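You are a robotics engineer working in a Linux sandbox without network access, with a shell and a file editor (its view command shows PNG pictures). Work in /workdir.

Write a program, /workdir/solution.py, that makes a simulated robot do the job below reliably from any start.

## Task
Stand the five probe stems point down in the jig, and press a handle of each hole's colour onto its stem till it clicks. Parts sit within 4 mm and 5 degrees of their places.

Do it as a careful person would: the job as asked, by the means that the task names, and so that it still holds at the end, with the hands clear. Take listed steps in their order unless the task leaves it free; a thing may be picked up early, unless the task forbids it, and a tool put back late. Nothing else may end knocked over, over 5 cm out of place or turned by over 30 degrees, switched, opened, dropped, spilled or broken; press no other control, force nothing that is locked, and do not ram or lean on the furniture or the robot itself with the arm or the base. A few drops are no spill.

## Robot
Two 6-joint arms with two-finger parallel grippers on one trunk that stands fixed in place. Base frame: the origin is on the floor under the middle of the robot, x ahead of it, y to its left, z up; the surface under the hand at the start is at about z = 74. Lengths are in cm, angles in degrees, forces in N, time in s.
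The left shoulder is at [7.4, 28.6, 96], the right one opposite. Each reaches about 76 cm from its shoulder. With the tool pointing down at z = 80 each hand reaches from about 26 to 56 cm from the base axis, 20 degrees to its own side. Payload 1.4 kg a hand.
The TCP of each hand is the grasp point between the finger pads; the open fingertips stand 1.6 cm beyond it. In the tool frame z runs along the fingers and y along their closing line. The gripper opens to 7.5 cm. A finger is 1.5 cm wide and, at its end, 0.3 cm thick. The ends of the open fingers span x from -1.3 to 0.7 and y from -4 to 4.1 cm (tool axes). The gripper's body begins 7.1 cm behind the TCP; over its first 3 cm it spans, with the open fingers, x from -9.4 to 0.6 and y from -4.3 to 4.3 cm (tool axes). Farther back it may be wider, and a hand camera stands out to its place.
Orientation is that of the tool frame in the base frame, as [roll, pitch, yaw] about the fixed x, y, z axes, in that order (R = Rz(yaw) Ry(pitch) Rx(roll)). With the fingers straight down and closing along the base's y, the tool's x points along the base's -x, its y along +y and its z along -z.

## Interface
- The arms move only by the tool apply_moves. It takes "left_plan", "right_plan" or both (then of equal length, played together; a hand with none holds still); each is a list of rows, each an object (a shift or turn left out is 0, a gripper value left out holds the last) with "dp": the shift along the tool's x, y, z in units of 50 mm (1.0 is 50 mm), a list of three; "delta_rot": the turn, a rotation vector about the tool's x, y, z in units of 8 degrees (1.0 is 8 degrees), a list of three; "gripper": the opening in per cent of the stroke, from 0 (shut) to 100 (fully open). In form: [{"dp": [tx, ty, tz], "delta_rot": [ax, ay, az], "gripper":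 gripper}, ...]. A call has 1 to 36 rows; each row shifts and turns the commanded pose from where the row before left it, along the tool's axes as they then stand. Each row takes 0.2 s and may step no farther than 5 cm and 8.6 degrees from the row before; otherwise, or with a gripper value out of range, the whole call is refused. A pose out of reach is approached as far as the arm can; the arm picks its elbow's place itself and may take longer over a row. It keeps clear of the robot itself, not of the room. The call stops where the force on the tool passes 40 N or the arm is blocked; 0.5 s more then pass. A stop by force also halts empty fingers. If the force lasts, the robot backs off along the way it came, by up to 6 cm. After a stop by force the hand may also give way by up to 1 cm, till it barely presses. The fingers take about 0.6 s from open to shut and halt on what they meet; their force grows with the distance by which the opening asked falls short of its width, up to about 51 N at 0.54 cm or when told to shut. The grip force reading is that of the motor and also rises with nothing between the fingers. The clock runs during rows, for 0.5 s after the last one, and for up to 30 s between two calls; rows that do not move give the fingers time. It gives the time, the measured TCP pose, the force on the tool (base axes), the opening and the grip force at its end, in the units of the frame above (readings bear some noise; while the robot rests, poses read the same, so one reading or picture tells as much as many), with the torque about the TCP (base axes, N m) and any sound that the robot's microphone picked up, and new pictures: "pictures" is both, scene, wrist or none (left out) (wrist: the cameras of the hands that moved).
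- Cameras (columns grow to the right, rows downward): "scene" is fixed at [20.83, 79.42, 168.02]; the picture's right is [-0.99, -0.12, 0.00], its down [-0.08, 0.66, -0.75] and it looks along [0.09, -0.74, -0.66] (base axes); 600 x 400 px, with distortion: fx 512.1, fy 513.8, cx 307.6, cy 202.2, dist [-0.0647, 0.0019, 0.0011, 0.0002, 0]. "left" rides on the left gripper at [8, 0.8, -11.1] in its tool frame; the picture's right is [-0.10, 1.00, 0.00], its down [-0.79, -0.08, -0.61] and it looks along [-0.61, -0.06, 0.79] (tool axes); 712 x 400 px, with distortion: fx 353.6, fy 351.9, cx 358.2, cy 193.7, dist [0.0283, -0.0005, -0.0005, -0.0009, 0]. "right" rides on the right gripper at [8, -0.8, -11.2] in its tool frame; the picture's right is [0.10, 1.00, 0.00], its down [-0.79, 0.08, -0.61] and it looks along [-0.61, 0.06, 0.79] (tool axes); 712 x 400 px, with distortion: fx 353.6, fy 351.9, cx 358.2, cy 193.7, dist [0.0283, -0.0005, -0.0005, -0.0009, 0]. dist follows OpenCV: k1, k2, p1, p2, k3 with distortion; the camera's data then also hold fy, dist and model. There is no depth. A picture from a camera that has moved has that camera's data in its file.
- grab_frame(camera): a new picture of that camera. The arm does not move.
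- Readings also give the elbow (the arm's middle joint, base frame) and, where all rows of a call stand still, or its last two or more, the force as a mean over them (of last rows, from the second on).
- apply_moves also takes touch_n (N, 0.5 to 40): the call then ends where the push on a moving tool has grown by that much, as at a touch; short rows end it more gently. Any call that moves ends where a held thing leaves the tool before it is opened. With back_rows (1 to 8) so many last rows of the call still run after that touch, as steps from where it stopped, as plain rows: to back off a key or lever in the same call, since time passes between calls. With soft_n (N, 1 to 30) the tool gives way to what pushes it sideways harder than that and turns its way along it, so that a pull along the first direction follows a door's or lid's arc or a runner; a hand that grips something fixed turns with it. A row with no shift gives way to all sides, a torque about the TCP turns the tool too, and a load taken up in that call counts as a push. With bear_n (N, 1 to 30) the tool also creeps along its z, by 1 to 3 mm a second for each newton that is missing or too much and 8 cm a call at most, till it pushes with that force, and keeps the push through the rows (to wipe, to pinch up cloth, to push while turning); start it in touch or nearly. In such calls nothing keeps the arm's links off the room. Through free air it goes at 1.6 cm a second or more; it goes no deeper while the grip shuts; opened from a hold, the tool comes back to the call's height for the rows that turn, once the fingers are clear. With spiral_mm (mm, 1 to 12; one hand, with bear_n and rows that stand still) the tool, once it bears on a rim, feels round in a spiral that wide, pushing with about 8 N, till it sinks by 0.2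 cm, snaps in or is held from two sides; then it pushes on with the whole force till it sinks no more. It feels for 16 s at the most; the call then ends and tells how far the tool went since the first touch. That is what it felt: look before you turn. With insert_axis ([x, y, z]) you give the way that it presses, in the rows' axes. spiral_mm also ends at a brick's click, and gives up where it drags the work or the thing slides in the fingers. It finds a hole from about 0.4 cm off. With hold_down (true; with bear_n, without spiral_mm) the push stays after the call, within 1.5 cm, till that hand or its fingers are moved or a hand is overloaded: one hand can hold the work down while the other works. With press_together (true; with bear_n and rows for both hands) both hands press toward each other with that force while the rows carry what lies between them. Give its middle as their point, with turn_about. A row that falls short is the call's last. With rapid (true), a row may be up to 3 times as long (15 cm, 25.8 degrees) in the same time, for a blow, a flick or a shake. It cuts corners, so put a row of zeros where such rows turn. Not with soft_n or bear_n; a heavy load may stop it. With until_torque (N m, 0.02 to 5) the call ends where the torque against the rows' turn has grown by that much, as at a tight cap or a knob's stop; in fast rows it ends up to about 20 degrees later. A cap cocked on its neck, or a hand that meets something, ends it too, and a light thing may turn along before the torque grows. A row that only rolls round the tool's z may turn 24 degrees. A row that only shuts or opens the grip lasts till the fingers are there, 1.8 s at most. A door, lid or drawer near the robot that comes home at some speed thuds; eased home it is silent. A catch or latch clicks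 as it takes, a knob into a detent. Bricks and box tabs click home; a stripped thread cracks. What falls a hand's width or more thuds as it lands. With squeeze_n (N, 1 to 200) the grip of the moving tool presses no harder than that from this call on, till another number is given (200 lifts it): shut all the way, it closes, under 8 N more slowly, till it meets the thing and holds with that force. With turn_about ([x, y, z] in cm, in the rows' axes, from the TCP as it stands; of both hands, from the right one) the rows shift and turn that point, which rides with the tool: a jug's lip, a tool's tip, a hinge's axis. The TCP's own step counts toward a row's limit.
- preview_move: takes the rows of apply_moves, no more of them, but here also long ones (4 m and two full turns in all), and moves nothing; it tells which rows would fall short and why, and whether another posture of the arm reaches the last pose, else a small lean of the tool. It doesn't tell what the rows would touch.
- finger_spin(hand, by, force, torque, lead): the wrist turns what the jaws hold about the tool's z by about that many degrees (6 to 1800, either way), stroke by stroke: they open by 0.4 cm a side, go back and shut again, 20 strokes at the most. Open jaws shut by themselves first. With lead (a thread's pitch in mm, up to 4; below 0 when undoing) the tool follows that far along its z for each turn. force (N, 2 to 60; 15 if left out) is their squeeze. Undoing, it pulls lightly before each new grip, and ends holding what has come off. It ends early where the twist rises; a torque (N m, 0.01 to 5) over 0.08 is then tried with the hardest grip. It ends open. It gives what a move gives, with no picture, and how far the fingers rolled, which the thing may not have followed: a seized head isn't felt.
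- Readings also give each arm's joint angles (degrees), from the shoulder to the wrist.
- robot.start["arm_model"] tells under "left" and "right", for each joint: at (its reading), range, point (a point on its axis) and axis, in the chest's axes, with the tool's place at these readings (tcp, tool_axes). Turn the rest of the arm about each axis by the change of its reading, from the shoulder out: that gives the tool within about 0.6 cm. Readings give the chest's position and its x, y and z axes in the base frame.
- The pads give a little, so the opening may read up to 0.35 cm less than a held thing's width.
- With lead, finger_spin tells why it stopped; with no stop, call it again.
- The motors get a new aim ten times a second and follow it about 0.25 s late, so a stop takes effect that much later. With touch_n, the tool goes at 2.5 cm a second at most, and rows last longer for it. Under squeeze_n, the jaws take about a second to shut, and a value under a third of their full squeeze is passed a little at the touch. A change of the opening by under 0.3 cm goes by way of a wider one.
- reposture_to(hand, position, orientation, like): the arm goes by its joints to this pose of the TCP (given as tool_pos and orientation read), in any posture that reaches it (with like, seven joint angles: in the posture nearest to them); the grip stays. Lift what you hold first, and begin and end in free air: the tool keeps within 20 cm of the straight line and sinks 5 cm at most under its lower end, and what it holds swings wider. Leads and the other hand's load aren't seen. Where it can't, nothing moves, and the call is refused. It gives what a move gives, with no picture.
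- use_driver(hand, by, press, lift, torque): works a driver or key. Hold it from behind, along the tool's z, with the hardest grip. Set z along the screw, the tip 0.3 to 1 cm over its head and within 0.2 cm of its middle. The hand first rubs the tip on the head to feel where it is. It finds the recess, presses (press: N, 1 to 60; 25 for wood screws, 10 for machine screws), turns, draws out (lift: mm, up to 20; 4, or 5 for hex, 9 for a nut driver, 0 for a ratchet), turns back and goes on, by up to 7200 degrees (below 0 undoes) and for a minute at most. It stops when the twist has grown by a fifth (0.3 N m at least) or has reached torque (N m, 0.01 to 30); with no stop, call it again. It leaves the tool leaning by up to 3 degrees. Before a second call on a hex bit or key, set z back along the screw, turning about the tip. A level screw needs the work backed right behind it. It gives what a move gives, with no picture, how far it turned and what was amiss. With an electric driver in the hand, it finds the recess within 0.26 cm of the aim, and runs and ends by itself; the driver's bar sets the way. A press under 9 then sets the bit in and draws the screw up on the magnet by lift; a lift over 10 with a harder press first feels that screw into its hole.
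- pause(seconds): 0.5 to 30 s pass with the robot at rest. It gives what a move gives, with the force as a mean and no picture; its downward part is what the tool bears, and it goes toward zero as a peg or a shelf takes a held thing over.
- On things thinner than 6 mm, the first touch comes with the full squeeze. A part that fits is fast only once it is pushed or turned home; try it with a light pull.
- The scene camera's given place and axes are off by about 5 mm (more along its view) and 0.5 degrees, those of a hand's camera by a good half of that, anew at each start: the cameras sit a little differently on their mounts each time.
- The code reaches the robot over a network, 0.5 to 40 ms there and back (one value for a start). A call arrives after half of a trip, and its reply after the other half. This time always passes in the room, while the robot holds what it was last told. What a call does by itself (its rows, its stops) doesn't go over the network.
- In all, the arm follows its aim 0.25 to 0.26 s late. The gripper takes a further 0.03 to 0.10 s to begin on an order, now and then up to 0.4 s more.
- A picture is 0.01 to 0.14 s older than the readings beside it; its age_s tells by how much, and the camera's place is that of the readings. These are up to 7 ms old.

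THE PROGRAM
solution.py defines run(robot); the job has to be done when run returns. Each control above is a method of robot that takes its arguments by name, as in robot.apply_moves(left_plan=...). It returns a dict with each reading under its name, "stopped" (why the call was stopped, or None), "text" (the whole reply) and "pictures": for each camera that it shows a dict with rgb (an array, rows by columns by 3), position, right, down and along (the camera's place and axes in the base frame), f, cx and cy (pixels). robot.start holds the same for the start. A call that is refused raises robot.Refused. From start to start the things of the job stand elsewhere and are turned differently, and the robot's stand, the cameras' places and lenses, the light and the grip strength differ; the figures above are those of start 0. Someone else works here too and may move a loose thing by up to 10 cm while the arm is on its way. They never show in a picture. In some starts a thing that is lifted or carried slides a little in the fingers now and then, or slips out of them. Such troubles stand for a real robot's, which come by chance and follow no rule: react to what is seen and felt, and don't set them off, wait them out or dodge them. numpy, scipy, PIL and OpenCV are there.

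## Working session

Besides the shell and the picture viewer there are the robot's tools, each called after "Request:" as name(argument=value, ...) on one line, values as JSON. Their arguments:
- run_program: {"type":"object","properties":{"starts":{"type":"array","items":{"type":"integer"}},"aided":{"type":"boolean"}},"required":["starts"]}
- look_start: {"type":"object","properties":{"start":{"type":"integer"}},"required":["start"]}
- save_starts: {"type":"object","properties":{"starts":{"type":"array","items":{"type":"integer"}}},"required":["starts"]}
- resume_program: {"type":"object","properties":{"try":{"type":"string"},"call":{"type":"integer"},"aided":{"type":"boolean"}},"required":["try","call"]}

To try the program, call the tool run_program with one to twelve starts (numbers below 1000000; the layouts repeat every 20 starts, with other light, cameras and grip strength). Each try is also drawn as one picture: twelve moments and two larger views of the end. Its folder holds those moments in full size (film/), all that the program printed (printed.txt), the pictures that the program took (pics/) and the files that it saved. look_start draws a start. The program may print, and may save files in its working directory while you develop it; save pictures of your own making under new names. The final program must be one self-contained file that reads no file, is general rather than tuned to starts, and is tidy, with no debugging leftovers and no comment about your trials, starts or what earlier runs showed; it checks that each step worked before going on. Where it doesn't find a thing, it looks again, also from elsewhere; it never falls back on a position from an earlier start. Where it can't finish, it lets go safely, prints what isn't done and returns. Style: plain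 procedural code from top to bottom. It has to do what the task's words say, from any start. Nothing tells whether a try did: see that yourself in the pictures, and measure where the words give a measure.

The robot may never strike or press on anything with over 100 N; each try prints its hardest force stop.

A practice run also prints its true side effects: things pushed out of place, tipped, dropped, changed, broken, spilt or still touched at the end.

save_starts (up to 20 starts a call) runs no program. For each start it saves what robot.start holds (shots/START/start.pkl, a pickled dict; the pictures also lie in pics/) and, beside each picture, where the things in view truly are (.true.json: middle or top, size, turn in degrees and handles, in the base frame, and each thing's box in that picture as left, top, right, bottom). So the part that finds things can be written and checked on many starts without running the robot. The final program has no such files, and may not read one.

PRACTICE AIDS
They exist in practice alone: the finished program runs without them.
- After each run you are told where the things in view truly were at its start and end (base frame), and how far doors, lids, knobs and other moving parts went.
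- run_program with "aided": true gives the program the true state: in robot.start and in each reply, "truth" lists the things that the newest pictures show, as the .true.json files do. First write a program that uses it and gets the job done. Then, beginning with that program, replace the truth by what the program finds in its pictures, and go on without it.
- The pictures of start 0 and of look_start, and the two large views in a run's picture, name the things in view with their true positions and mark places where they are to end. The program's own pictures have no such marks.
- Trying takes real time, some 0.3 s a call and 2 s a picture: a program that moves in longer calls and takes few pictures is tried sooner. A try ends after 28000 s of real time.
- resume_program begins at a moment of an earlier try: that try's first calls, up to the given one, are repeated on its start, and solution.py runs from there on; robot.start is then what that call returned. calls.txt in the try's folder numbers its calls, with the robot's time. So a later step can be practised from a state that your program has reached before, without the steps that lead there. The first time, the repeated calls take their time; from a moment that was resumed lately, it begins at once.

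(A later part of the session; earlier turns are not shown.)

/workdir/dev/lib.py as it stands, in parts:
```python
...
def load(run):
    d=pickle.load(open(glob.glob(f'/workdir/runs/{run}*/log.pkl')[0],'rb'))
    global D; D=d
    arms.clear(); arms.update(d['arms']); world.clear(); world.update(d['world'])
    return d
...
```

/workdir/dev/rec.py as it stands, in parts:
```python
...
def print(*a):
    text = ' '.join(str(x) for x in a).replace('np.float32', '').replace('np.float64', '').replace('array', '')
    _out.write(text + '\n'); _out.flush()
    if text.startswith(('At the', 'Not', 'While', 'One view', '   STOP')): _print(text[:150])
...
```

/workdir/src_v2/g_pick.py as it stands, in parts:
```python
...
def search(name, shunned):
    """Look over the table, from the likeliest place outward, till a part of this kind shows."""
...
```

Request:
run_program(starts=[50,51,52,53,54,55,56,57,58,59])

```text
start 50: the program ran to its end; ended at 777 s after 509 calls; force stops 0; side effects: none; picture: runs/033_start50/film.png
truly, at the start (base frame, cm): probe stem middle [30.7, -25.4, 76.6], turned 96.0 degrees; probe stem middle [34.3, -25.2, 76.6], turned 96.0 degrees; probe stem middle [37.9, -25.0, 76.6], turned 96.0 degrees; probe stem middle [41.4, -24.2, 76.6], turned 96.0 degrees; probe stem middle [45.0, -24.0, 76.6], turned 96.0 degrees; red handle middle [41.1, -3.3, 75.7], turned 78.0 degrees; yellow handle middle [33.9, -2.6, 75.7], turned 78.0 degrees; green handle middle [44.7, -3.7, 75.7], turned 78.0 degrees; blue handle middle [30.4, -2.3, 75.7], turned 78.0 degrees; black handle middle [37.5, -3.0, 75.7], turned 78.0 degrees; stem rest middle [37.9, -24.8, 75.4], turned -84.0 degrees; handle board middle [37.5, -3.0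, 74.5], turned -96.0 degrees; red hose plug middle [30.2, 14.9, 74.7], turned 90.0 degrees; blue hose plug middle [38.8, 14.9, 74.7], turned 90.0 degrees; yellow hose plug middle [34.5, 18.9, 74.7], turned 90.0 degrees; green hose plug middle [43.1, 18.9, 74.7], turned 90.0 degrees
truly, at the end (base frame, cm): probe stem middle [52.9, -19.7, 84.9], turned -160.0 degrees; probe stem middle [52.9, -14.9, 84.9], turned -165.0 degrees; probe stem middle [53.1, -10.0, 84.9], turned -168.0 degrees; probe stem middle [52.9, -5.3, 84.9], turned -166.0 degrees; probe stem middle [52.9, -0.4, 84.9], turned -161.0 degrees; red handle middle [52.7, -0.4, 95.7], turned -162.0 degrees; yellow handle middle [52.7, -5.3, 95.7], turned -173.0 degrees; green handle middle [53.2, -10.0, 95.7], turned -153.0 degrees; blue handle middle [52.8, -15.0, 95.7], turned 177.0 degrees; black handle middle [52.8, -19.8, 95.7], turned -157.0 degrees; stem rest middle [37.6, -24.8, 75.4], turned -83.0 degrees; yellow hose plug middle [34.5, 18.9, 74.7], turned 90.0 degrees; red hose plug middle [30.2, 14.9, 74.7], turned 90.0 degrees; blue hose plug middle [38.8, 14.9, 74.7], turned 90.0 degrees; green hose plug middle [43.1, 18.9, 74.7], turned 90.0 degrees; handle board middle [38.2, -3.0, 74.5], turned -94.0 degrees

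start 51: the program ran to its end; ended at 766 s after 488 calls; force stops 0; side effects: none; picture: runs/033_start51/film.png
truly, at the start (base frame, cm): probe stem middle [34.2, -16.1, 76.6], turned 118.0 degrees; probe stem middle [37.5, -14.6, 76.6], turned 118.0 degrees; probe stem middle [40.7, -13.1, 76.6], turned 118.0 degrees; probe stem middle [43.7, -11.0, 76.6], turned 118.0 degrees; probe stem middle [47.0, -9.5, 76.6], turned 118.0 degrees; red handle middle [42.4, 14.3, 75.7], turned 83.0 degrees; yellow handle middle [35.2, 14.5, 75.7], turned 83.0 degrees; green handle middle [46.0, 14.3, 75.7], turned 83.0 degrees; blue handle middle [31.6, 14.5, 75.7], turned 83.0 degrees; black handle middle [38.8, 14.4, 75.7], turned 83.0 degrees; stem rest middle [40.7, -12.9, 75.4], turned -62.0 degrees; handle board middle [38.8, 14.4, 74.5], turned -91.0 degrees; red hose plug middle [30.2, 29.9, 74.7], turned 90.0 degrees; blue hose plug middle [38.8, 29.9, 74.7], turned 90.0 degrees; yellow hose plug middle [34.5, 33.9, 74.7], turned 90.0 degrees; green hose plug middle [43.1, 33.9, 74.7], turned 90.0 degrees
truly, at the end (base frame, cm): probe stem middle [53.1, -4.6, 84.9], turned -156.0 degrees; probe stem middle [53.0, 0.1, 84.9], turned -165.0 degrees; probe stem middle [53.1, 9.7, 84.9], turned -171.0 degrees; probe stem middle [52.9, 14.5, 84.9], turned -170.0 degrees; probe stem middle [52.9, 4.9, 84.9], turned -163.0 degrees; red handle middle [52.8, 14.3, 95.7], turned 159.0 degrees; yellow handle middle [53.2, 9.5, 95.7], turned 175.0 degrees; green handle middle [52.8, 4.7, 95.7], turned 160.0 degrees; blue handle middle [53.0, -0.1, 95.7], turned 173.0 degrees; black handle middle [53.3, -4.5, 95.7], turned 171.0 degrees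; red hose plug middle [30.2, 29.9, 74.7], turned 90.0 degrees; yellow hose plug middle [34.5, 33.9, 74.7], turned 90.0 degrees; blue hose plug middle [38.8, 29.9, 74.7], turned 90.0 degrees; green hose plug middle [43.1, 33.9, 74.7], turned 90.0 degrees; handle board middle [38.9, 13.8, 74.5], turned -86.0 degrees; stem rest middle [40.1, -13.2, 75.4], turned -62.0 degrees

start 52: the program ran to its end; ended at 756 s after 488 calls; force stops 0; side effects: none; picture: runs/033_start52/film.png
truly, at the start (base frame, cm): probe stem middle [25.1, -14.8, 76.6], turned 102.0 degrees; probe stem middle [28.7, -14.3, 76.6], turned 102.0 degrees; probe stem middle [32.3, -13.7, 76.6], turned 102.0 degrees; probe stem middle [35.7, -12.6, 76.6], turned 102.0 degrees; probe stem middle [39.3, -12.1, 76.6], turned 102.0 degrees; red handle middle [35.8, 6.3, 75.7], turned 63.0 degrees; yellow handle middle [29.0, 8.9, 75.7], turned 63.0 degrees; green handle middle [39.1, 5.1, 75.7], turned 63.0 degrees; blue handle middle [25.7, 10.1, 75.7], turned 63.0 degrees; black handle middle [32.4, 7.6, 75.7], turned 63.0 degrees; stem rest middle [32.2, -13.5, 75.4], turned -78.0 degrees; handle board middle [32.4, 7.6, 74.5], turned -111.0 degrees; red hose plug middle [25.2, 19.9, 74.7], turned 90.0 degrees; blue hose plug middle [33.8, 19.9, 74.7], turned 90.0 degrees; yellow hose plug middle [29.5, 23.9, 74.7], turned 90.0 degrees; green hose plug middle [38.1, 23.9, 74.7], turned 90.0 degrees
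truly, at the end (base frame, cm): probe stem middle [48.0, -14.6, 84.9], turned -159.0 degrees; probe stem middle [48.1, -9.8, 84.9], turned -169.0 degrees; probe stem middle [47.9, -4.9, 84.9], turned -169.0 degrees; probe stem middle [48.0, -0.1, 84.9], turned -165.0 degrees; probe stem middle [48.1, 4.5, 84.9], turned -173.0 degrees; red handle middle [48.3, 4.5, 95.7], turned 153.0 degrees; yellow handle middle [48.0, 0.1, 95.7], turned 178.0 degrees; green handle middle [47.8, -4.8, 95.7], turned 156.0 degrees; blue handle middle [48.3, -9.8, 95.7], turned -179.0 degrees; black handle middle [48.1, -14.6, 95.7], turned 160.0 degrees; yellow hose plug middle [29.5, 23.9, 74.7], turned 90.0 degrees; red hose plug middle [25.2, 19.9, 74.7], turned 90.0 degrees; blue hose plug middle [33.8, 19.9, 74.7], turned 90.0 degrees; green hose plug middle [38.1, 23.9, 74.7], turned 90.0 degrees; stem rest middle [31.5, -13.7, 75.4], turned -79.0 degrees; handle board middle [32.8, 6.8, 74.5], turned -108.0 degrees

start 53: the program ran to its end; ended at 766 s after 495 calls; force stops 0; side effects: none; picture: runs/033_start53/film.png
truly, at the start (base frame, cm): probe stem middle [31.1, -11.6, 76.6], turned 86.0 degrees; probe stem middle [34.6, -12.1, 76.6], turned 86.0 degrees; probe stem middle [38.2, -12.6, 76.6], turned 86.0 degrees; probe stem middle [41.8, -12.5, 76.6], turned 86.0 degrees; probe stem middle [45.4, -12.9, 76.6], turned 86.0 degrees; red handle middle [40.7, 10.7, 75.7], turned 70.0 degrees; yellow handle middle [33.7, 12.4, 75.7], turned 70.0 degrees; green handle middle [44.2, 9.9, 75.7], turned 70.0 degrees; blue handle middle [30.2, 13.3, 75.7], turned 70.0 degrees; black handle middle [37.2, 11.6, 75.7], turned 70.0 degrees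; handle board middle [37.2, 11.6, 74.5], turned -104.0 degrees; stem rest middle [38.2, -12.4, 75.4], turned -94.0 degrees; red hose plug middle [30.2, 24.9, 74.7], turned 90.0 degrees; blue hose plug middle [38.8, 24.9, 74.7], turned 90.0 degrees; yellow hose plug middle [34.5, 28.9, 74.7], turned 90.0 degrees; green hose plug middle [43.1, 28.9, 74.7], turned 90.0 degrees
truly, at the end (base frame, cm): probe stem middle [52.9, -9.6, 84.9], turned -159.0 degrees; probe stem middle [52.9, -4.7, 84.9], turned -171.0 degrees; probe stem middle [52.9, 0.1, 84.9], turned -164.0 degrees; probe stem middle [53.0, 4.9, 84.9], turned -159.0 degrees; probe stem middle [53.0, 9.4, 84.9], turned -150.0 degrees; red handle middle [53.1, 9.2, 95.7], turned 163.0 degrees; yellow handle middle [52.9, 5.0, 95.7], turned -178.0 degrees; green handle middle [52.8, 0.3, 95.7], turned 161.0 degrees; blue handle middle [52.7, -4.6, 95.7], turned 155.0 degrees; black handle middle [52.7, -9.5, 95.7], turned 176.0 degrees; red hose plug middle [30.2, 24.9, 74.7], turned 90.0 degrees; yellow hose plug middle [34.5, 28.9, 74.7], turned 90.0 degrees; blue hose plug middle [38.8, 24.9, 74.7], turned 90.0 degrees; green hose plug middle [43.1, 28.9, 74.7], turned 90.0 degrees; stem rest middle [37.7, -12.4, 75.4], turned -96.0 degrees; handle board middle [37.9, 11.0, 74.5], turned -101.0 degrees

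start 54: the program ran to its end; ended at 797 s after 502 calls; force stops 0; side effects: none; picture: runs/033_start54/film.png
truly, at the start (base frame, cm): probe stem middle [27.3, -20.6, 76.6], turned 119.0 degrees; probe stem middle [30.6, -19.0, 76.6], turned 119.0 degrees; probe stem middle [33.8, -17.4, 76.6], turned 119.0 degrees; probe stem middle [36.7, -15.3, 76.6], turned 119.0 degrees; probe stem middle [40.0, -13.7, 76.6], turned 119.0 degrees; red handle middle [35.4, 10.1, 75.7], turned 85.0 degrees; yellow handle middle [28.2, 9.9, 75.7], turned 85.0 degrees; green handle middle [39.0, 10.1, 75.7], turned 85.0 degrees; blue handle middle [24.6, 9.8, 75.7], turned 85.0 degrees; black handle middle [31.8, 10.0, 75.7], turned 85.0 degrees; stem rest middle [33.7, -17.2, 75.4], turned -61.0 degrees; handle board middle [31.8, 10.0, 74.5], turned -89.0 degrees; blue hose plug middle [33.8, 24.9, 74.7], turned 90.0 degrees; red hose plug middle [25.2, 24.9, 74.7], turned 90.0 degrees; yellow hose plug middle [29.5, 28.9, 74.7], turned 90.0 degrees; green hose plug middle [38.1, 28.9, 74.7], turned 90.0 degrees
truly, at the end (base frame, cm): probe stem middle [47.9, -0.1, 84.9], turned -174.0 degrees; probe stem middle [47.9, -9.7, 84.9], turned -160.0 degrees; probe stem middle [47.9, 9.6, 84.9], turned -163.0 degrees; probe stem middle [47.9, 4.7, 84.9], turned -165.0 degrees; probe stem middle [47.9, -4.9, 84.9], turned -165.0 degrees; red handle middle [47.7, 9.6, 95.7], turned 163.0 degrees; yellow handle middle [47.8, 4.5, 95.7], turned 175.0 degrees; green handle middle [47.7, -0.2, 95.7], turned -140.0 degrees; blue handle middle [47.9, -5.1, 95.7], turned -159.0 degrees; black handle middle [47.8, -9.9, 95.7], turned -142.0 degrees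; red hose plug middle [25.2, 24.9, 74.7], turned 90.0 degrees; yellow hose plug middle [29.5, 28.9, 74.7], turned 90.0 degrees; blue hose plug middle [33.8, 24.9, 74.7], turned 90.0 degrees; green hose plug middle [38.1, 28.9, 74.7], turned 90.0 degrees; stem rest middle [33.5, -17.4, 75.4], turned -62.0 degrees; handle board middle [33.0, 9.4, 74.5], turned -89.0 degrees

start 55: the program ran to its end; ended at 817 s after 522 calls; force stops 0; side effects: none; picture: runs/033_start55/film.png
truly, at the start (base frame, cm): probe stem middle [24.7, -18.3, 76.6], turned 89.0 degrees; probe stem middle [28.3, -18.5, 76.6], turned 89.0 degrees; probe stem middle [31.9, -18.8, 76.6], turned 89.0 degrees; probe stem middle [35.5, -18.5, 76.6], turned 89.0 degrees; probe stem middle [39.1, -18.8, 76.6], turned 89.0 degrees; red handle middle [36.3, 9.3, 75.7], turned 116.0 degrees; yellow handle middle [30.3, 5.4, 75.7], turned 116.0 degrees; green handle middle [39.4, 11.2, 75.7], turned 116.0 degrees; blue handle middle [27.2, 3.5, 75.7], turned 116.0 degrees; black handle middle [33.3, 7.3, 75.7], turned 116.0 degrees; stem rest middle [31.9, -18.6, 75.4], turned -91.0 degrees; handle board middle [33.3, 7.3, 74.5], turned -58.0 degrees; red hose plug middle [25.2, 19.9, 74.7], turned 90.0 degrees; blue hose plug middle [33.8, 19.9, 74.7], turned 90.0 degrees; yellow hose plug middle [29.5, 23.9, 74.7], turned 90.0 degrees; green hose plug middle [38.1, 23.9, 74.7], turned 90.0 degrees
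truly, at the end (base frame, cm): probe stem middle [47.9, -5.1, 84.9], turned -173.0 degrees; probe stem middle [48.1, -14.6, 84.9], turned -163.0 degrees; probe stem middle [47.9, -9.8, 84.9], turned -165.0 degrees; probe stem middle [47.9, 4.5, 84.9], turned -168.0 degrees; probe stem middle [48.0, -0.3, 84.9], turned -158.0 degrees; red handle middle [47.7, 4.4, 95.7], turned -151.0 degrees; yellow handle middle [48.1, -0.5, 95.7], turned 178.0 degrees; green handle middle [47.8, -5.3, 95.7], turned -142.0 degrees; blue handle middle [47.7, -9.8, 95.7], turned -170.0 degrees; black handle middle [48.2, -14.7, 95.7], turned -150.0 degrees; yellow hose plug middle [29.5, 23.9, 74.7], turned 90.0 degrees; red hose plug middle [25.2, 19.9, 74.7], turned 90.0 degrees; stem rest middle [31.9, -18.6, 75.4], turned -91.0 degrees; blue hose plug middle [33.8, 19.9, 74.7], turned 90.0 degrees; green hose plug middle [38.1, 23.9, 74.7], turned 90.0 degrees; handle board middle [33.6, 7.4, 74.5], turned -55.0 degrees

start 56: the program ran to its end; ended at 773 s after 495 calls; force stops 0; side effects: none; picture: runs/033_start56/film.png
truly, at the start (base frame, cm): probe stem middle [31.2, -12.2, 76.6], turned 90.0 degrees; probe stem middle [34.8, -12.4, 76.6], turned 90.0 degrees; probe stem middle [38.4, -12.6, 76.6], turned 90.0 degrees; probe stem middle [42.0, -12.2, 76.6], turned 90.0 degrees; probe stem middle [45.6, -12.4, 76.6], turned 90.0 degrees; red handle middle [42.0, 5.5, 75.7], turned 68.0 degrees; yellow handle middle [35.1, 7.5, 75.7], turned 68.0 degrees; green handle middle [45.5, 4.5, 75.7], turned 68.0 degrees; blue handle middle [31.6, 8.5, 75.7], turned 68.0 degrees; black handle middle [38.5, 6.5, 75.7], turned 68.0 degrees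; stem rest middle [38.4, -12.4, 75.4], turned -90.0 degrees; handle board middle [38.5, 6.5, 74.5], turned -106.0 degrees; red hose plug middle [30.2, 19.9, 74.7], turned 90.0 degrees; blue hose plug middle [38.8, 19.9, 74.7], turned 90.0 degrees; yellow hose plug middle [34.5, 23.9, 74.7], turned 90.0 degrees; green hose plug middle [43.1, 23.9, 74.7], turned 90.0 degrees
truly, at the end (base frame, cm): probe stem middle [53.0, -9.9, 84.9], turned -167.0 degrees; probe stem middle [52.9, -14.7, 84.9], turned -155.0 degrees; probe stem middle [53.0, -5.2, 84.9], turned -178.0 degrees; probe stem middle [53.0, -0.4, 84.9], turned -165.0 degrees; probe stem middle [52.9, 4.6, 84.9], turned -149.0 degrees; red handle middle [52.7, 4.5, 95.7], turned 160.0 degrees; yellow handle middle [53.1, -0.5, 95.7], turned 176.0 degrees; green handle middle [53.1, -5.4, 95.7], turned 177.0 degrees; blue handle middle [53.1, -10.1, 95.7], turned 178.0 degrees; black handle middle [52.7, -14.8, 95.7], turned 164.0 degrees; red hose plug middle [30.2, 19.9, 74.7], turned 90.0 degrees; yellow hose plug middle [34.5, 23.9, 74.7], turned 90.0 degrees; blue hose plug middle [38.8, 19.9, 74.7], turned 90.0 degrees; green hose plug middle [43.1, 23.9, 74.7], turned 90.0 degrees; stem rest middle [38.0, -12.4, 75.4], turned -91.0 degrees; handle board middle [38.3, 6.4, 74.5], turned -105.0 degrees

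start 57: the program ran to its end; ended at 771 s after 500 calls; force stops 0; side effects: none; picture: runs/033_start57/film.png
truly, at the start (base frame, cm): probe stem middle [33.3, -33.1, 76.6], turned 112.0 degrees; probe stem middle [36.7, -31.9, 76.6], turned 112.0 degrees; probe stem middle [40.1, -30.8, 76.6], turned 112.0 degrees; probe stem middle [43.3, -29.1, 76.6], turned 112.0 degrees; probe stem middle [46.7, -27.9, 76.6], turned 112.0 degrees; red handle middle [42.2, -1.7, 75.7], turned 80.0 degrees; yellow handle middle [35.0, -1.2, 75.7], turned 80.0 degrees; green handle middle [45.8, -1.9, 75.7], turned 80.0 degrees; blue handle middle [31.4, -1.0, 75.7], turned 80.0 degrees; black handle middle [38.6, -1.5, 75.7], turned 80.0 degrees; stem rest middle [40.0, -30.6, 75.4], turned -68.0 degrees; red hose plug middle [30.2, 10.0, 74.7], turned 90.0 degrees; handle board middle [38.6, -1.5, 74.5], turned -94.0 degrees; blue hose plug middle [38.8, 10.0, 74.7], turned 90.0 degrees; yellow hose plug middle [34.5, 14.0, 74.7], turned 90.0 degrees; green hose plug middle [43.1, 14.0, 74.7], turned 90.0 degrees
truly, at the end (base frame, cm): probe stem middle [52.9, -19.9, 84.9], turned -169.0 degrees; probe stem middle [52.8, -24.6, 84.9], turned -150.0 degrees; probe stem middle [52.9, -5.5, 84.9], turned -167.0 degrees; probe stem middle [52.9, -15.0, 84.9], turned -175.0 degrees; probe stem middle [53.1, -10.3, 84.9], turned -162.0 degrees; red handle middle [52.7, -5.7, 95.7], turned -155.0 degrees; yellow handle middle [53.2, -10.5, 95.7], turned 179.0 degrees; green handle middle [52.7, -15.0, 95.7], turned -159.0 degrees; blue handle middle [52.8, -20.0, 95.7], turned -177.0 degrees; black handle middle [52.6, -24.6, 95.7], turned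 -155.0 degrees; stem rest middle [39.9, -30.6, 75.4], turned -68.0 degrees; yellow hose plug middle [34.5, 14.0, 74.7], turned 90.0 degrees; red hose plug middle [30.2, 10.0, 74.7], turned 90.0 degrees; blue hose plug middle [38.8, 10.0, 74.7], turned 90.0 degrees; green hose plug middle [43.1, 14.0, 74.7], turned 90.0 degrees; handle board middle [37.8, -1.6, 74.5], turned -89.0 degrees

start 58: the program ran to its end; ended at 809 s after 512 calls; force stops 0; side effects: none; picture: runs/033_start58/film.png
truly, at the start (base frame, cm): probe stem middle [32.7, -6.9, 76.6], turned 90.0 degrees; probe stem middle [36.3, -7.1, 76.6], turned 90.0 degrees; probe stem middle [39.9, -7.3, 76.6], turned 90.0 degrees; probe stem middle [43.5, -6.9, 76.6], turned 90.0 degrees; probe stem middle [47.1, -7.1, 76.6], turned 90.0 degrees; red handle middle [42.0, 14.3, 75.7], turned 98.0 degrees; yellow handle middle [35.0, 12.6, 75.7], turned 98.0 degrees; green handle middle [45.5, 15.2, 75.7], turned 98.0 degrees; blue handle middle [31.5, 11.7, 75.7], turned 98.0 degrees; black handle middle [38.5, 13.5, 75.7], turned 98.0 degrees; stem rest middle [39.9, -7.1, 75.4], turned -90.0 degrees; handle board middle [38.5, 13.5, 74.5], turned -76.0 degrees; red hose plug middle [30.2, 29.9, 74.7], turned 90.0 degrees; blue hose plug middle [38.8, 29.9, 74.7], turned 90.0 degrees; yellow hose plug middle [34.5, 33.9, 74.7], turned 90.0 degrees; green hose plug middle [43.1, 33.9, 74.7], turned 90.0 degrees
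truly, at the end (base frame, cm): probe stem middle [53.1, 0.1, 84.9], turned -167.0 degrees; probe stem middle [53.0, -4.5, 84.9], turned -158.0 degrees; probe stem middle [53.1, 14.6, 84.9], turned -161.0 degrees; probe stem middle [53.0, 9.9, 84.9], turned -165.0 degrees; probe stem middle [52.9, 5.1, 84.9], turned -144.0 degrees; red handle middle [53.3, 14.6, 95.7], turned 152.0 degrees; yellow handle middle [53.0, 10.0, 95.7], turned -168.0 degrees; green handle middle [52.8, 5.2, 95.7], turned 163.0 degrees; blue handle middle [53.2, -0.1, 95.7], turned 143.0 degrees; black handle middle [53.0, -4.3, 95.7], turned -139.0 degrees; red hose plug middle [30.2, 29.9, 74.7], turned 90.0 degrees; yellow hose plug middle [34.5, 33.9, 74.7], turned 90.0 degrees; blue hose plug middle [38.8, 29.9, 74.7], turned 90.0 degrees; green hose plug middle [43.1, 33.9, 74.7], turned 90.0 degrees; handle board middle [39.2, 13.8, 74.5], turned -76.0 degrees; stem rest middle [39.1, -7.2, 75.4], turned -90.0 degrees

start 59: the program ran to its end; ended at 776 s after 492 calls; force stops 0; side effects: none; picture: runs/033_start59/film.png
truly, at the start (base frame, cm): probe stem middle [32.3, -31.5, 76.6], turned 104.0 degrees; probe stem middle [35.8, -30.8, 76.6], turned 104.0 degrees; probe stem middle [39.4, -30.2, 76.6], turned 104.0 degrees; probe stem middle [42.8, -28.9, 76.6], turned 104.0 degrees; probe stem middle [46.3, -28.3, 76.6], turned 104.0 degrees; red handle middle [41.0, -3.9, 75.7], turned 90.0 degrees; yellow handle middle [33.8, -4.7, 75.7], turned 90.0 degrees; green handle middle [44.6, -3.5, 75.7], turned 90.0 degrees; blue handle middle [30.3, -5.1, 75.7], turned 90.0 degrees; black handle middle [37.4, -4.3, 75.7], turned 90.0 degrees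; stem rest middle [39.3, -30.0, 75.4], turned -76.0 degrees; yellow hose plug middle [34.5, 13.9, 74.7], turned 90.0 degrees; green hose plug middle [43.1, 13.9, 74.7], turned 90.0 degrees; red hose plug middle [30.2, 9.9, 74.7], turned 90.0 degrees; blue hose plug middle [38.8, 9.9, 74.7], turned 90.0 degrees; handle board middle [37.4, -4.3, 74.5], turned -83.0 degrees
truly, at the end (base frame, cm): probe stem middle [52.9, -19.8, 84.9], turned -164.0 degrees; probe stem middle [53.1, -24.7, 84.9], turned -159.0 degrees; probe stem middle [53.1, -14.9, 84.9], turned -165.0 degrees; probe stem middle [52.9, -10.2, 84.9], turned -167.0 degrees; probe stem middle [52.9, -5.5, 84.9], turned -156.0 degrees; red handle middle [52.8, -5.7, 95.7], turned -157.0 degrees; yellow handle middle [52.7, -10.1, 95.7], turned -176.0 degrees; green handle middle [53.2, -14.8, 95.7], turned -165.0 degrees; blue handle middle [52.7, -19.8, 95.7], turned -180.0 degrees; black handle middle [53.2, -24.8, 95.7], turned -157.0 degrees; stem rest middle [39.1, -30.0, 75.4], turned -76.0 degrees; yellow hose plug middle [34.5, 13.9, 74.7], turned 90.0 degrees; red hose plug middle [30.2, 9.9, 74.7], turned 90.0 degrees; blue hose plug middle [38.8, 9.9, 74.7], turned 90.0 degrees; green hose plug middle [43.1, 13.9, 74.7], turned 90.0 degrees; handle board middle [38.0, -4.5, 74.5], turned -81.0 degrees
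```

```bash
cd /workdir && for r in runs/033_start5*; do echo "$r: pushes $(grep -c PUSHED $r/log.txt) clicks $(grep PUSHED $r/log.txt | grep -c True) exam $(grep -c 'examine' $r/log.txt) surv $(grep 'survey' $r/log.txt | awk '{print $2}' | sort -u | wc -l) | $(grep -E 'At the|AGAIN|STOP|Not|unreach|While|TURN|One view' $r/log.txt | tr '\n' ';') $(grep -E '^== [a-z]+ ' $r/log.txt | grep -v stem | awk '{printf substr($2,1,3)" "}')"; done; grep -h SOUND runs/03[23]*/log.txt | awk '{$2="";print}' | sort | uniq -c; grep -h PUSHED runs/03[23]*/log.txt | grep -v "True" | awk '{print $2, $(NF-1)}' | sort | awk '{printf "%s:%s ", $1,$2}'; echo; grep -h PUSHED runs/03[23]*/log.txt | grep  "True" | awk '{print $(NF-1)}' | sort -n | tr '\n' ' '
```

```text
runs/033_start50: pushes 11 clicks 5 exam 10 surv 5 |  gre red bla yel blu 
runs/033_start51: pushes 10 clicks 5 exam 10 surv 4 |  gre red bla yel blu 
runs/033_start52: pushes 10 clicks 5 exam 10 surv 5 |  gre red bla yel blu 
runs/033_start53: pushes 10 clicks 5 exam 10 surv 9 |  blu gre red bla yel 
runs/033_start54: pushes 10 clicks 5 exam 11 surv 6 |  gre red bla yel blu 
runs/033_start55: pushes 11 clicks 5 exam 10 surv 8 |  gre red bla yel blu 
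runs/033_start56: pushes 10 clicks 5 exam 10 surv 5 |  gre red bla yel blu 
runs/033_start57: pushes 11 clicks 5 exam 10 surv 4 |  gre red bla yel blu 
runs/033_start58: pushes 10 clicks 5 exam 10 surv 8 |    unreachable [51.94 35.53 75.7 ] [-0.77 -0.64  0.  ];   unreachable [50.24 14.9  75.7 ] [-0.14 -0.99  0.  ]; gre red bla yel blu 
runs/033_start59: pushes 10 clicks 5 exam 10 surv 3 |  gre red bla yel blu 
    100 SOUND  heard: snap
black:0.09 black:1.54 blue:-0.24 blue:0.20 red:-0.07 red:0.14 stem:3.65 stem:3.66 stem:3.66 stem:3.66 stem:3.67 stem:3.68 stem:3.68 stem:3.68 stem:3.68 stem:3.68 stem:3.70 stem:3.70 stem:3.70 stem:3.72 stem:3.73 stem:3.74 stem:3.74 stem:3.75 stem:3.75 stem:3.76 stem:3.76 stem:3.76 stem:3.76 stem:3.76 stem:3.77 stem:3.78 stem:3.79 stem:3.79 stem:3.80 stem:3.80 stem:3.80 stem:3.81 stem:3.82 stem:3.82 stem:3.83 stem:3.84 stem:3.84 stem:3.85 stem:3.85 stem:3.86 stem:3.87 stem:3.87 stem:3.87 stem:3.87 stem:3.87 stem:3.88 stem:3.88 stem:3.89 stem:3.89 stem:3.89 stem:3.90 stem:3.90 stem:3.91 stem:3.91 stem:3.92 stem:3.92 stem:3.93 stem:3.93 stem:3.94 stem:3.94 stem:3.95 stem:3.95 stem:3.96 stem:3.96 stem:3.98 stem:3.98 stem:3.99 stem:3.99 stem:3.99 stem:4.00 stem:4.01 stem:4.02 stem:4.02 stem:4.02 stem:4.05 stem:4.08 stem:4.09 stem:4.09 stem:4.10 stem:4.10 stem:4.11 stem:4.12 stem:4.12 stem:4.13 stem:4.17 stem:4.18 stem:4.19 stem:4.20 stem:4.21 stem:4.21 stem:4.22 stem:4.22 stem:4.22 stem:4.26 stem:4.26 stem:4.31 stem:4.31 stem:4.37 stem:4.42 stem:4.62 
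2.13 2.21 2.22 2.25 2.26 2.27 2.30 2.30 2.30 2.31 2.31 2.33 2.34 2.34 2.35 2.35 2.35 2.36 2.37 2.37 2.38 2.38 2.38 2.39 2.39 2.40 2.40 2.40 2.40 2.40 2.41 2.41 2.41 2.41 2.42 2.43 2.43 2.43 2.43 2.43 2.43 2.43 2.43 2.44 2.44 2.45 2.45 2.46 2.46 2.46 2.46 2.47 2.47 2.47 2.48 2.48 2.49 2.49 2.50 2.51 2.51 2.51 2.51 2.52 2.52 2.53 2.53 2.53 2.54 2.54 2.54 2.55 2.55 2.56 2.56 2.56 2.57 2.58 2.59 2.59 2.59 2.60 2.60 2.60 2.60 2.60 2.61 2.62 2.63 2.63 2.64 2.64 2.64 2.65 2.65 2.65 2.67 2.76 2.88 
```

```bash
cd /workdir && for s in 58 54 53; do echo "--- $s"; grep -E "survey|^==|unreach|examine" runs/033_start$s/log.txt | grep -v "\[\]$" | cut -c1-170 | awk '/survey.* (red|green|blue|black|yellow) /{f=1} f' | head -32; done; grep -E "survey|^==|examine" runs/033_start54/log.txt | head -16 | cut -c1-200
```

```text
--- 58
   survey 69 left [39.49 14.46] red [(([42.38, 14.02]), 'f0.66 s1.00 e0.47'), (([53.03, 12.3 ]), 'f0.28 s1.00 e0.34')]
   survey 69 left [39.49 14.46] yellow [(([35.49, 12.32]), 'f0.74 s1.00 e0.73'), (([52.55,  7.3 ]), 'f0.39 s0.90 e0.52')]
   survey 69 left [39.49 14.46] green [(([45.88, 14.82]), 'f0.72 s1.00 e0.51')]
   survey 69 left [39.49 14.46] blue [(([32.02, 11.47]), 'f0.86 s1.00 e0.67')]
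   survey 69 left [39.49 14.46] black [(([38.97, 13.12]), 'f0.40 s1.00 e0.58')]
   survey 70 left [48.49 14.46] red [(([42.35, 14.04]), 'f0.68 s1.00 e0.47'), (([52.25, 12.4 ]), 'f0.24 s1.00 e0.28')]
   survey 70 left [48.49 14.46] yellow [(([35.49, 12.33]), 'f0.81 s0.80 e0.74'), (([52.34,  7.35]), 'f0.34 s0.79 e0.52')]
   survey 70 left [48.49 14.46] green [(([45.85, 14.82]), 'f0.73 s1.00 e0.51')]
   survey 70 left [48.49 14.46] black [(([52.09, 35.6 ]), 'f0.45 s1.00 e0.16'), (([38.96, 13.1 ]), 'f0.43 s1.00 e0.57'), (([50.47, 15.06]), 'f0.37 s1.00 e0.35')]
== green green n 269 t 448.0
   examine 72 left [46.07 14.82 75.58] [-0.23  0.97 -0.04] [['f0.88 s0.49 e0.80', 'f0.92 s1.00 e0.75'], ['f0.66 s0.44 e0.70', 'f0.59 s1.00 e0.59'], ['f0.86 s0.48 e0.80', 
== red red n 315 t 512.9
   examine 84 left [42.65 14.   75.32] [-0.23  0.97  0.03] [['f0.77 s0.31 e0.75', 'f0.95 s1.00 e0.85'], ['f0.61 s0.29 e0.67', 'f0.61 s1.00 e0.49'], ['f0.77 s0.31 e0.74', 
== black black n 360 t 575.2
   survey 95 left [39.49 14.46] black [(([38.8 , 13.07]), 'f0.40 s1.00 e0.52'), (([47.94, 41.02]), 'f0.16 s0.94 e0.55')]
   survey 95 left [39.49 14.46] blue [(([31.89, 11.41]), 'f0.86 s1.00 e0.70')]
   survey 95 left [39.49 14.46] yellow [(([35.36, 12.26]), 'f0.74 s1.00 e0.76'), (([52.45,  7.32]), 'f0.42 s0.83 e0.55'), (([52.56, 10.81]), 'f0.30 s1.00 e0.26')]
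   survey 96 left [48.49 14.46] black [(([51.94, 35.53]), 'f0.46 s1.00 e0.18'), (([38.85, 13.09]), 'f0.43 s1.00 e0.57'), (([50.4 , 15.03]), 'f0.31 s1.00 e0.35')]
   survey 96 left [48.49 14.46] yellow [(([35.45, 12.29]), 'f0.81 s0.74 e0.73'), (([52.31,  7.4 ]), 'f0.35 s0.81 e0.51')]
   unreachable [51.94 35.53 75.7 ] [-0.77 -0.64  0.  ]
   survey 97 left [37.49 12.  ] black [(([38.84, 13.  ]), 'f0.39 s1.00 e0.53'), (([50.07, 14.85]), 'f0.32 s1.00 e0.35')]
   survey 97 left [37.49 12.  ] blue [(([31.96, 11.37]), 'f0.86 s1.00 e0.71')]
   survey 97 left [37.49 12.  ] yellow [(([35.43, 12.2 ]), 'f0.69 s1.00 e0.73'), (([52.67,  7.42]), 'f0.38 s1.00 e0.38')]
   survey 98 left [47.49 12.  ] black [(([39.02, 13.05]), 'f0.44 s1.00 e0.63'), (([50.24, 14.9 ]), 'f0.32 s1.00 e0.35')]
   survey 98 left [47.49 12.  ] yellow [(([35.57, 12.24]), 'f0.76 s0.93 e0.75'), (([52.88,  7.47]), 'f0.33 s1.00 e0.36')]
   survey 99 left [37.49 24.  ] black [(([38.58, 13.  ]), 'f0.37 s0.78 e0.43'), (([50.71, 18.12]), 'f0.22 s1.00 e0.13'), (([49.69, -4.11]), 'f0.23 s0.86 e0.37')]
   survey 99 left [37.49 24.  ] blue [(([31.79, 11.41]), 'f0.89 s1.00 e0.76')]
   survey 99 left [37.49 24.  ] yellow [(([35.24, 12.33]), 'f0.81 s1.00 e0.74')]
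   unreachable [50.24 14.9  75.7 ] [-0.14 -0.99  0.  ]
   examine 101 left [39.05 12.99 75.51] [-0.24  0.97  0.04] [['f0.35 s1.00 e0.36', 'f0.43 s0.78 e0.38'], ['f0.51 s0.94 e0.74', 'f0.67 s0.80 e0.76'], ['f0.36 s1.00 e0.39',
== yellow yellow n 422 t 681.4
   examine 114 right [35.34 11.8  76.44] [-0.23  0.97 -0.03] [['f0.80 s0.87 e0.63', 'f0.77 s1.00 e0.54'], ['f0.59 s0.86 e0.53', 'f0.56 s1.00 e0.39'], ['f0.73 s0.86 e0.32'
--- 54
   survey 70 left [33.56 10.91] red [(([34.46, 10.66]), 'f0.75 s1.00 e0.50')]
   survey 70 left [33.56 10.91] yellow [(([27.32, 10.38]), 'f0.82 s1.00 e0.76')]
   survey 70 left [33.56 10.91] green [(([38.05, 10.79]), 'f0.81 s1.00 e0.65')]
   survey 70 left [33.56 10.91] blue [(([23.73, 10.24]), 'f0.90 s0.81 e0.85')]
   survey 70 left [33.56 10.91] black [(([30.91, 10.51]), 'f0.57 s1.00 e0.71'), (([46.93, 13.94]), 'f0.56 s0.75 e0.50')]
   survey 71 left [42.56 10.91] red [(([34.55, 10.75]), 'f0.78 s1.00 e0.49')]
   survey 71 left [42.56 10.91] green [(([38.12, 10.87]), 'f0.84 s1.00 e0.64')]
== green green n 270 t 461.0
   examine 73 right [38.54 11.01 75.45] [-0.04  1.   -0.01] [['f0.94 s0.90 e0.78', 'f0.91 s0.83 e0.81'], ['f0.58 s0.91 e0.55', 'f0.62 s0.81 e0.66'], ['f0.92 s0.91 e0.73',
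== red red n 314 t 522.9
   examine 85 left [34.66 10.63 75.01] [-0.04  1.    0.03] [['f0.79 s0.41 e0.73', 'f0.90 s1.00 e0.76'], ['f0.65 s0.38 e0.55', 'f0.59 s1.00 e0.34'], ['f0.81 s0.41 e0.74', 
== black black n 360 t 585.4
   examine 97 right [31.82  9.43 76.69] [-0.07  1.    0.03] [['f0.51 s0.97 e0.48', 'f0.52 s0.99 e0.38'], ['f0.40 s0.92 e0.51', 'f0.41 s0.95 e0.34'], ['f0.48 s0.99 e0.33',
== yellow yellow n 405 t 646.9
   examine 109 right [28.94  9.72 75.96] [-0.13  0.97 -0.22] [['f0.60 s1.00 e0.44', 'f0.38 s0.86 e0.46'], ['f0.43 s1.00 e0.43', 'f0.47 s0.83 e0.54'], ['f0.63 s1.00 e0.44'
== blue blue n 448 t 705.5
   examine 121 right [25.34  9.82 75.64] [0.07 0.93 0.36] [['f0.62 s1.00 e0.62', 'f0.30 s0.91 e0.59'], ['f0.56 s1.00 e0.59', 'f0.25 s0.85 e0.44'], ['f0.82 s1.00 e0.86', '
   survey 122 left [33.56 10.91] blue [(([25.1 ,  9.66]), 'f0.91 s1.00 e0.84')]
   examine 124 right [25.34 10.08 75.17] [-0.08  1.    0.  ] [['f0.92 s0.83 e0.80', 'f0.81 s1.00 e0.58'], ['f0.63 s0.83 e0.63', 'f0.61 s1.00 e0.36'], ['f0.91 s0.83 e0.77'
--- 53
   survey 68 left [39.62 12.13] red [(([40.94, 12.67]), 'f0.70 s1.00 e0.49'), (([52.57, 10.1 ]), 'f0.26 s1.00 e0.31')]
   survey 68 left [39.62 12.13] yellow [(([33.93, 14.14]), 'f0.80 s1.00 e0.80'), (([52.78,  4.95]), 'f0.38 s0.81 e0.55'), (([52.64,  8.47]), 'f0.27 s1.00 e0.25')]
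   survey 68 left [39.62 12.13] green [(([44.49, 11.88]), 'f0.80 s1.00 e0.70')]
   survey 68 left [39.62 12.13] blue [(([30.42, 14.91]), 'f0.89 s0.57 e0.84')]
   survey 68 left [39.62 12.13] black [(([37.49, 13.35]), 'f0.52 s1.00 e0.66'), (([50.05, 12.79]), 'f0.35 s1.00 e0.32')]
   survey 69 left [48.62 12.13] red [(([41.1 , 12.57]), 'f0.70 s1.00 e0.47')]
   survey 69 left [48.62 12.13] yellow [(([52.65,  4.97]), 'f0.31 s0.79 e0.56')]
   survey 69 left [48.62 12.13] green [(([44.65, 11.85]), 'f0.80 s1.00 e0.66')]
   survey 69 left [48.62 12.13] black [(([37.64, 13.29]), 'f0.53 s1.00 e0.65'), (([50.64, 12.74]), 'f0.33 s1.00 e0.33'), (([50.55, -6.99]), 'f0.26 s0.86 e0.34')]
== blue blue n 266 t 436.2
   survey 70 left [39.62 12.13] black [(([37.5 , 13.31]), 'f0.50 s1.00 e0.66'), (([50.09, 12.78]), 'f0.34 s1.00 e0.32')]
   survey 70 left [39.62 12.13] blue [(([30.45, 14.86]), 'f0.89 s0.48 e0.77')]
   survey 70 left [39.62 12.13] green [(([44.51, 11.84]), 'f0.79 s1.00 e0.69')]
   survey 70 left [39.62 12.13] yellow [(([33.94, 14.1 ]), 'f0.78 s1.00 e0.76'), (([52.69,  4.92]), 'f0.36 s0.79 e0.52')]
   survey 70 left [39.62 12.13] red [(([40.96, 12.62]), 'f0.70 s1.00 e0.49'), (([52.52, 10.06]), 'f0.25 s1.00 e0.29')]
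   survey 71 left [48.62 12.13] black [(([37.54, 13.33]), 'f0.51 s1.00 e0.65'), (([50.69, -6.96]), 'f0.24 s0.77 e0.39')]
   survey 71 left [48.62 12.13] green [(([44.55, 11.88]), 'f0.81 s1.00 e0.68')]
   survey 71 left [48.62 12.13] yellow [(([52.53,  5.  ]), 'f0.32 s0.78 e0.58')]
   survey 71 left [48.62 12.13] red [(([41.  , 12.63]), 'f0.71 s1.00 e0.52')]
   survey 72 left [37.62 12.  ] black [(([37.39, 13.28]), 'f0.43 s1.00 e0.61'), (([50.25, 12.71]), 'f0.30 s1.00 e0.27')]
   survey 72 left [37.62 12.  ] blue [(([30.34, 14.88]), 'f0.87 s1.00 e0.80')]
   survey 72 left [37.62 12.  ] green [(([44.39, 11.81]), 'f0.72 s1.00 e0.65')]
   survey 72 left [37.62 12.  ] yellow [(([33.82, 14.1 ]), 'f0.69 s1.00 e0.66'), (([52.44,  4.93]), 'f0.26 s1.00 e0.29'), (([52.97,  8.3 ]), 'f0.22 s1.00 e0.20')]
   survey 72 left [37.62 12.  ] red [(([40.85, 12.62]), 'f0.63 s1.00 e0.43'), (([52.31,  9.97]), 'f0.22 s1.00 e0.25')]
   examine 74 left [30.6  14.9  75.71] [ 0.21  0.98 -0.02] [['f0.90 s0.80 e0.82', 'f0.92 s1.00 e0.89'], ['f0.62 s0.79 e0.65', 'f0.62 s1.00 e0.65'], ['f0.89 s0.80 e0.82', 
== green green n 315 t 515.8
   examine 86 left [44.9  11.75 75.83] [ 0.2   0.98 -0.03] [['f0.91 s0.79 e0.82', 'f0.90 s1.00 e0.69'], ['f0.63 s0.78 e0.67', 'f0.56 s1.00 e0.35'], ['f0.90 s0.79 e0.79', 
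== red red n 359 t 575.5
   examine 98 left [41.42 12.21 75.83] [ 0.2   0.98 -0.01] [['f0.73 s1.00 e0.41', 'f0.81 s1.00 e0.43'], ['f0.51 s1.00 e0.36', 'f0.55 s1.00 e0.40'], ['f0.72 s1.00 e0.41', 
== black black n 403 t 635.6
   survey 109 left [39.62 12.13] black [(([38.  , 12.88]), 'f0.53 s1.00 e0.68'), (([50.05, 12.71]), 'f0.35 s1.00 e0.34')]
   survey 109 left [39.62 12.13] yellow [(([34.39, 13.63]), 'f0.77 s1.00 e0.79'), (([53.11,  4.7 ]), 'f0.34 s0.77 e0.40')]
== stem black n 62 t 114.7
   survey 27 right [ 33.56 -11.09] stem [(([ 30.25, -18.35]), 'f0.60 s1.00 e0.24'), (([ 39.57, -12.94]), 'f0.59 s0.89 e0.23'), (([ 27.17, -20.25]), 'f0.54 s0.84 e0.39'), (([ 28.41, -13.85]), 'f0.25 s0
   examine 29 right [ 30.36 -18.27  76.61] [-0.5   0.87 -0.  ] [['f0.69 s0.38 e0.00', 'f0.61 s0.94 e0.38'], ['f0.69 s0.38 e0.00', 'f0.62 s0.59 e0.00'], ['f0.67 s0.37 e0.00', 'f0.61 s0.93 e0.39'], ['f0
== stem blue n 103 t 181.9
   examine 37 right [ 39.71 -13.07  76.62] [-0.5   0.87 -0.  ] [['f0.67 s0.37 e0.00', 'f0.59 s0.93 e0.38'], ['f0.67 s0.38 e0.00', 'f0.60 s0.58 e-0.01'], ['f0.67 s0.36 e0.00', 'f0.59 s0.92 e0.40'], ['f
== stem green n 142 t 246.3
   examine 45 right [ 26.95 -19.85  76.69] [-0.5   0.87 -0.01] [['f0.61 s0.34 e0.00', 'f0.59 s0.96 e0.34'], ['f0.61 s0.35 e-0.00', 'f0.59 s0.58 e0.00'], ['f0.59 s0.34 e0.00', 'f0.55 s0.93 e0.00'], ['f
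== stem yellow n 181 t 310.2
   survey 52 right [ 26.96 -19.88] stem [(([31.51,  4.69]), 'f0.43 s0.88 e0.13')]
   survey 53 right [ 35.96 -19.88] stem [(([ 36.27, -14.66]), 'f0.60 s1.00 e0.23'), (([ 33.35, -16.76]), 'f0.57 s1.00 e0.24'), (([29.06,  4.57]), 'f0.45 s0.86 e0.19')]
   examine 55 right [ 36.5  -14.72  76.65] [-0.5   0.87  0.01] [['f0.65 s0.38 e0.00', 'f0.59 s0.93 e0.38'], ['f0.65 s0.39 e0.00', 'f0.60 s0.59 e0.01'], ['f0.64 s0.38 e0.00', 'f0.59 s0.92 e0.39'], ['f0
== stem red n 226 t 384.3
   examine 63 right [ 33.39 -16.54  76.21] [-0.5   0.87  0.  ] [['f0.63 s0.37 e0.00', 'f0.61 s0.96 e0.35'], ['f0.63 s0.37 e-0.00', 'f0.61 s0.59 e0.00'], ['f0.63 s0.36 e0.00', 'f0.61 s0.96 e0.37'], ['f
   survey 70 left [33.56 10.91] red [(([34.46, 10.66]), 'f0.75 s1.00 e0.50')]
   survey 70 left [33.56 10.91] yellow [(([27.32, 10.38]), 'f0.82 s1.00 e0.76')]
   survey 70 left [33.56 10.91] green [(([38.05, 10.79]), 'f0.81 s1.00 e0.65')]
```

```bash
cd /workdir && python3 - <<'E'
import glob,re,pickle,numpy as np
from collections import Counter
T=Counter();F=[]
for f in sorted(glob.glob('runs/027*/log.txt')+glob.glob('runs/03[23]*/log.txt')):
    jig=pickle.load(open(f.replace('log.txt','log.pkl'),'rb'))['world']['jig']
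    L=open(f).read().split('\n'); true={}; name=None; last=None
    for l in L:
        if l.startswith('=='): name=l.split()[1]
        if l.startswith('   examine'): last=np.array(re.search(r'\[(.*?)\]',l).group(1).split(),float)[:2]
        if l.startswith('   lifted'): true.setdefault(name,[]).append(last)
    for l in L:
        if l.startswith('   survey'):
            nm=re.search(r'\] (\w+) \[',l).group(1)
            for x,y,a,b,e in re.findall(r"\(\[\s*(-?[\d.]+)\s*,\s*(-?[\d.]+)\s*\]\), 'f(\d\.\d+) s(\d\.\d+) e(-?\d\.\d+)",l):
                p=np.array([x,y],float);a,b,e=map(float,(a,b,e))
                if b>0.6 and a>0.25 and e>0.18:
                    if min(np.linalg.norm(p-t) for t in true[nm])<2.8: T[(nm if nm in('stem','black') else 'other',round(a*20)/20)]+=1
                    else: F.append((nm,*(p-jig[:2]).round(1),a,b,e))
print(sorted(T.items()))
print(len(F),'false; left by filter:')
for r in sorted(F,key=lambda r:-r[3]):
    if not (abs(r[1])<4.7 and abs(r[2])<16 or r[1]>-6 and r[2]>22): print([str(x) for x in r])
E
```

```text
[(('black', 0.3), 1), (('black', 0.35), 1), (('black', 0.4), 10), (('black', 0.45), 17), (('black', 0.5), 13), (('black', 0.55), 12), (('black', 0.6), 2), (('black', 0.65), 6), (('other', 0.6), 4), (('other', 0.65), 17), (('other', 0.7), 31), (('other', 0.75), 48), (('other', 0.8), 38), (('other', 0.85), 27), (('other', 0.9), 28), (('other', 0.95), 2), (('stem', 0.35), 1), (('stem', 0.4), 2), (('stem', 0.45), 9), (('stem', 0.5), 28), (('stem', 0.55), 41), (('stem', 0.6), 57)]
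112 false; left by filter:
['stem', '-18.5', '3.7', '0.45', '0.86', '0.19']
['stem', '-13.7', '-36.0', '0.43', '0.62', '0.19']
['stem', '-13.5', '-35.8', '0.39', '0.61', '0.21']
['stem', '-14.3', '-7.4', '0.37', '1.0', '0.23']
['stem', '-14.5', '-7.3', '0.34', '1.0', '0.28']
```

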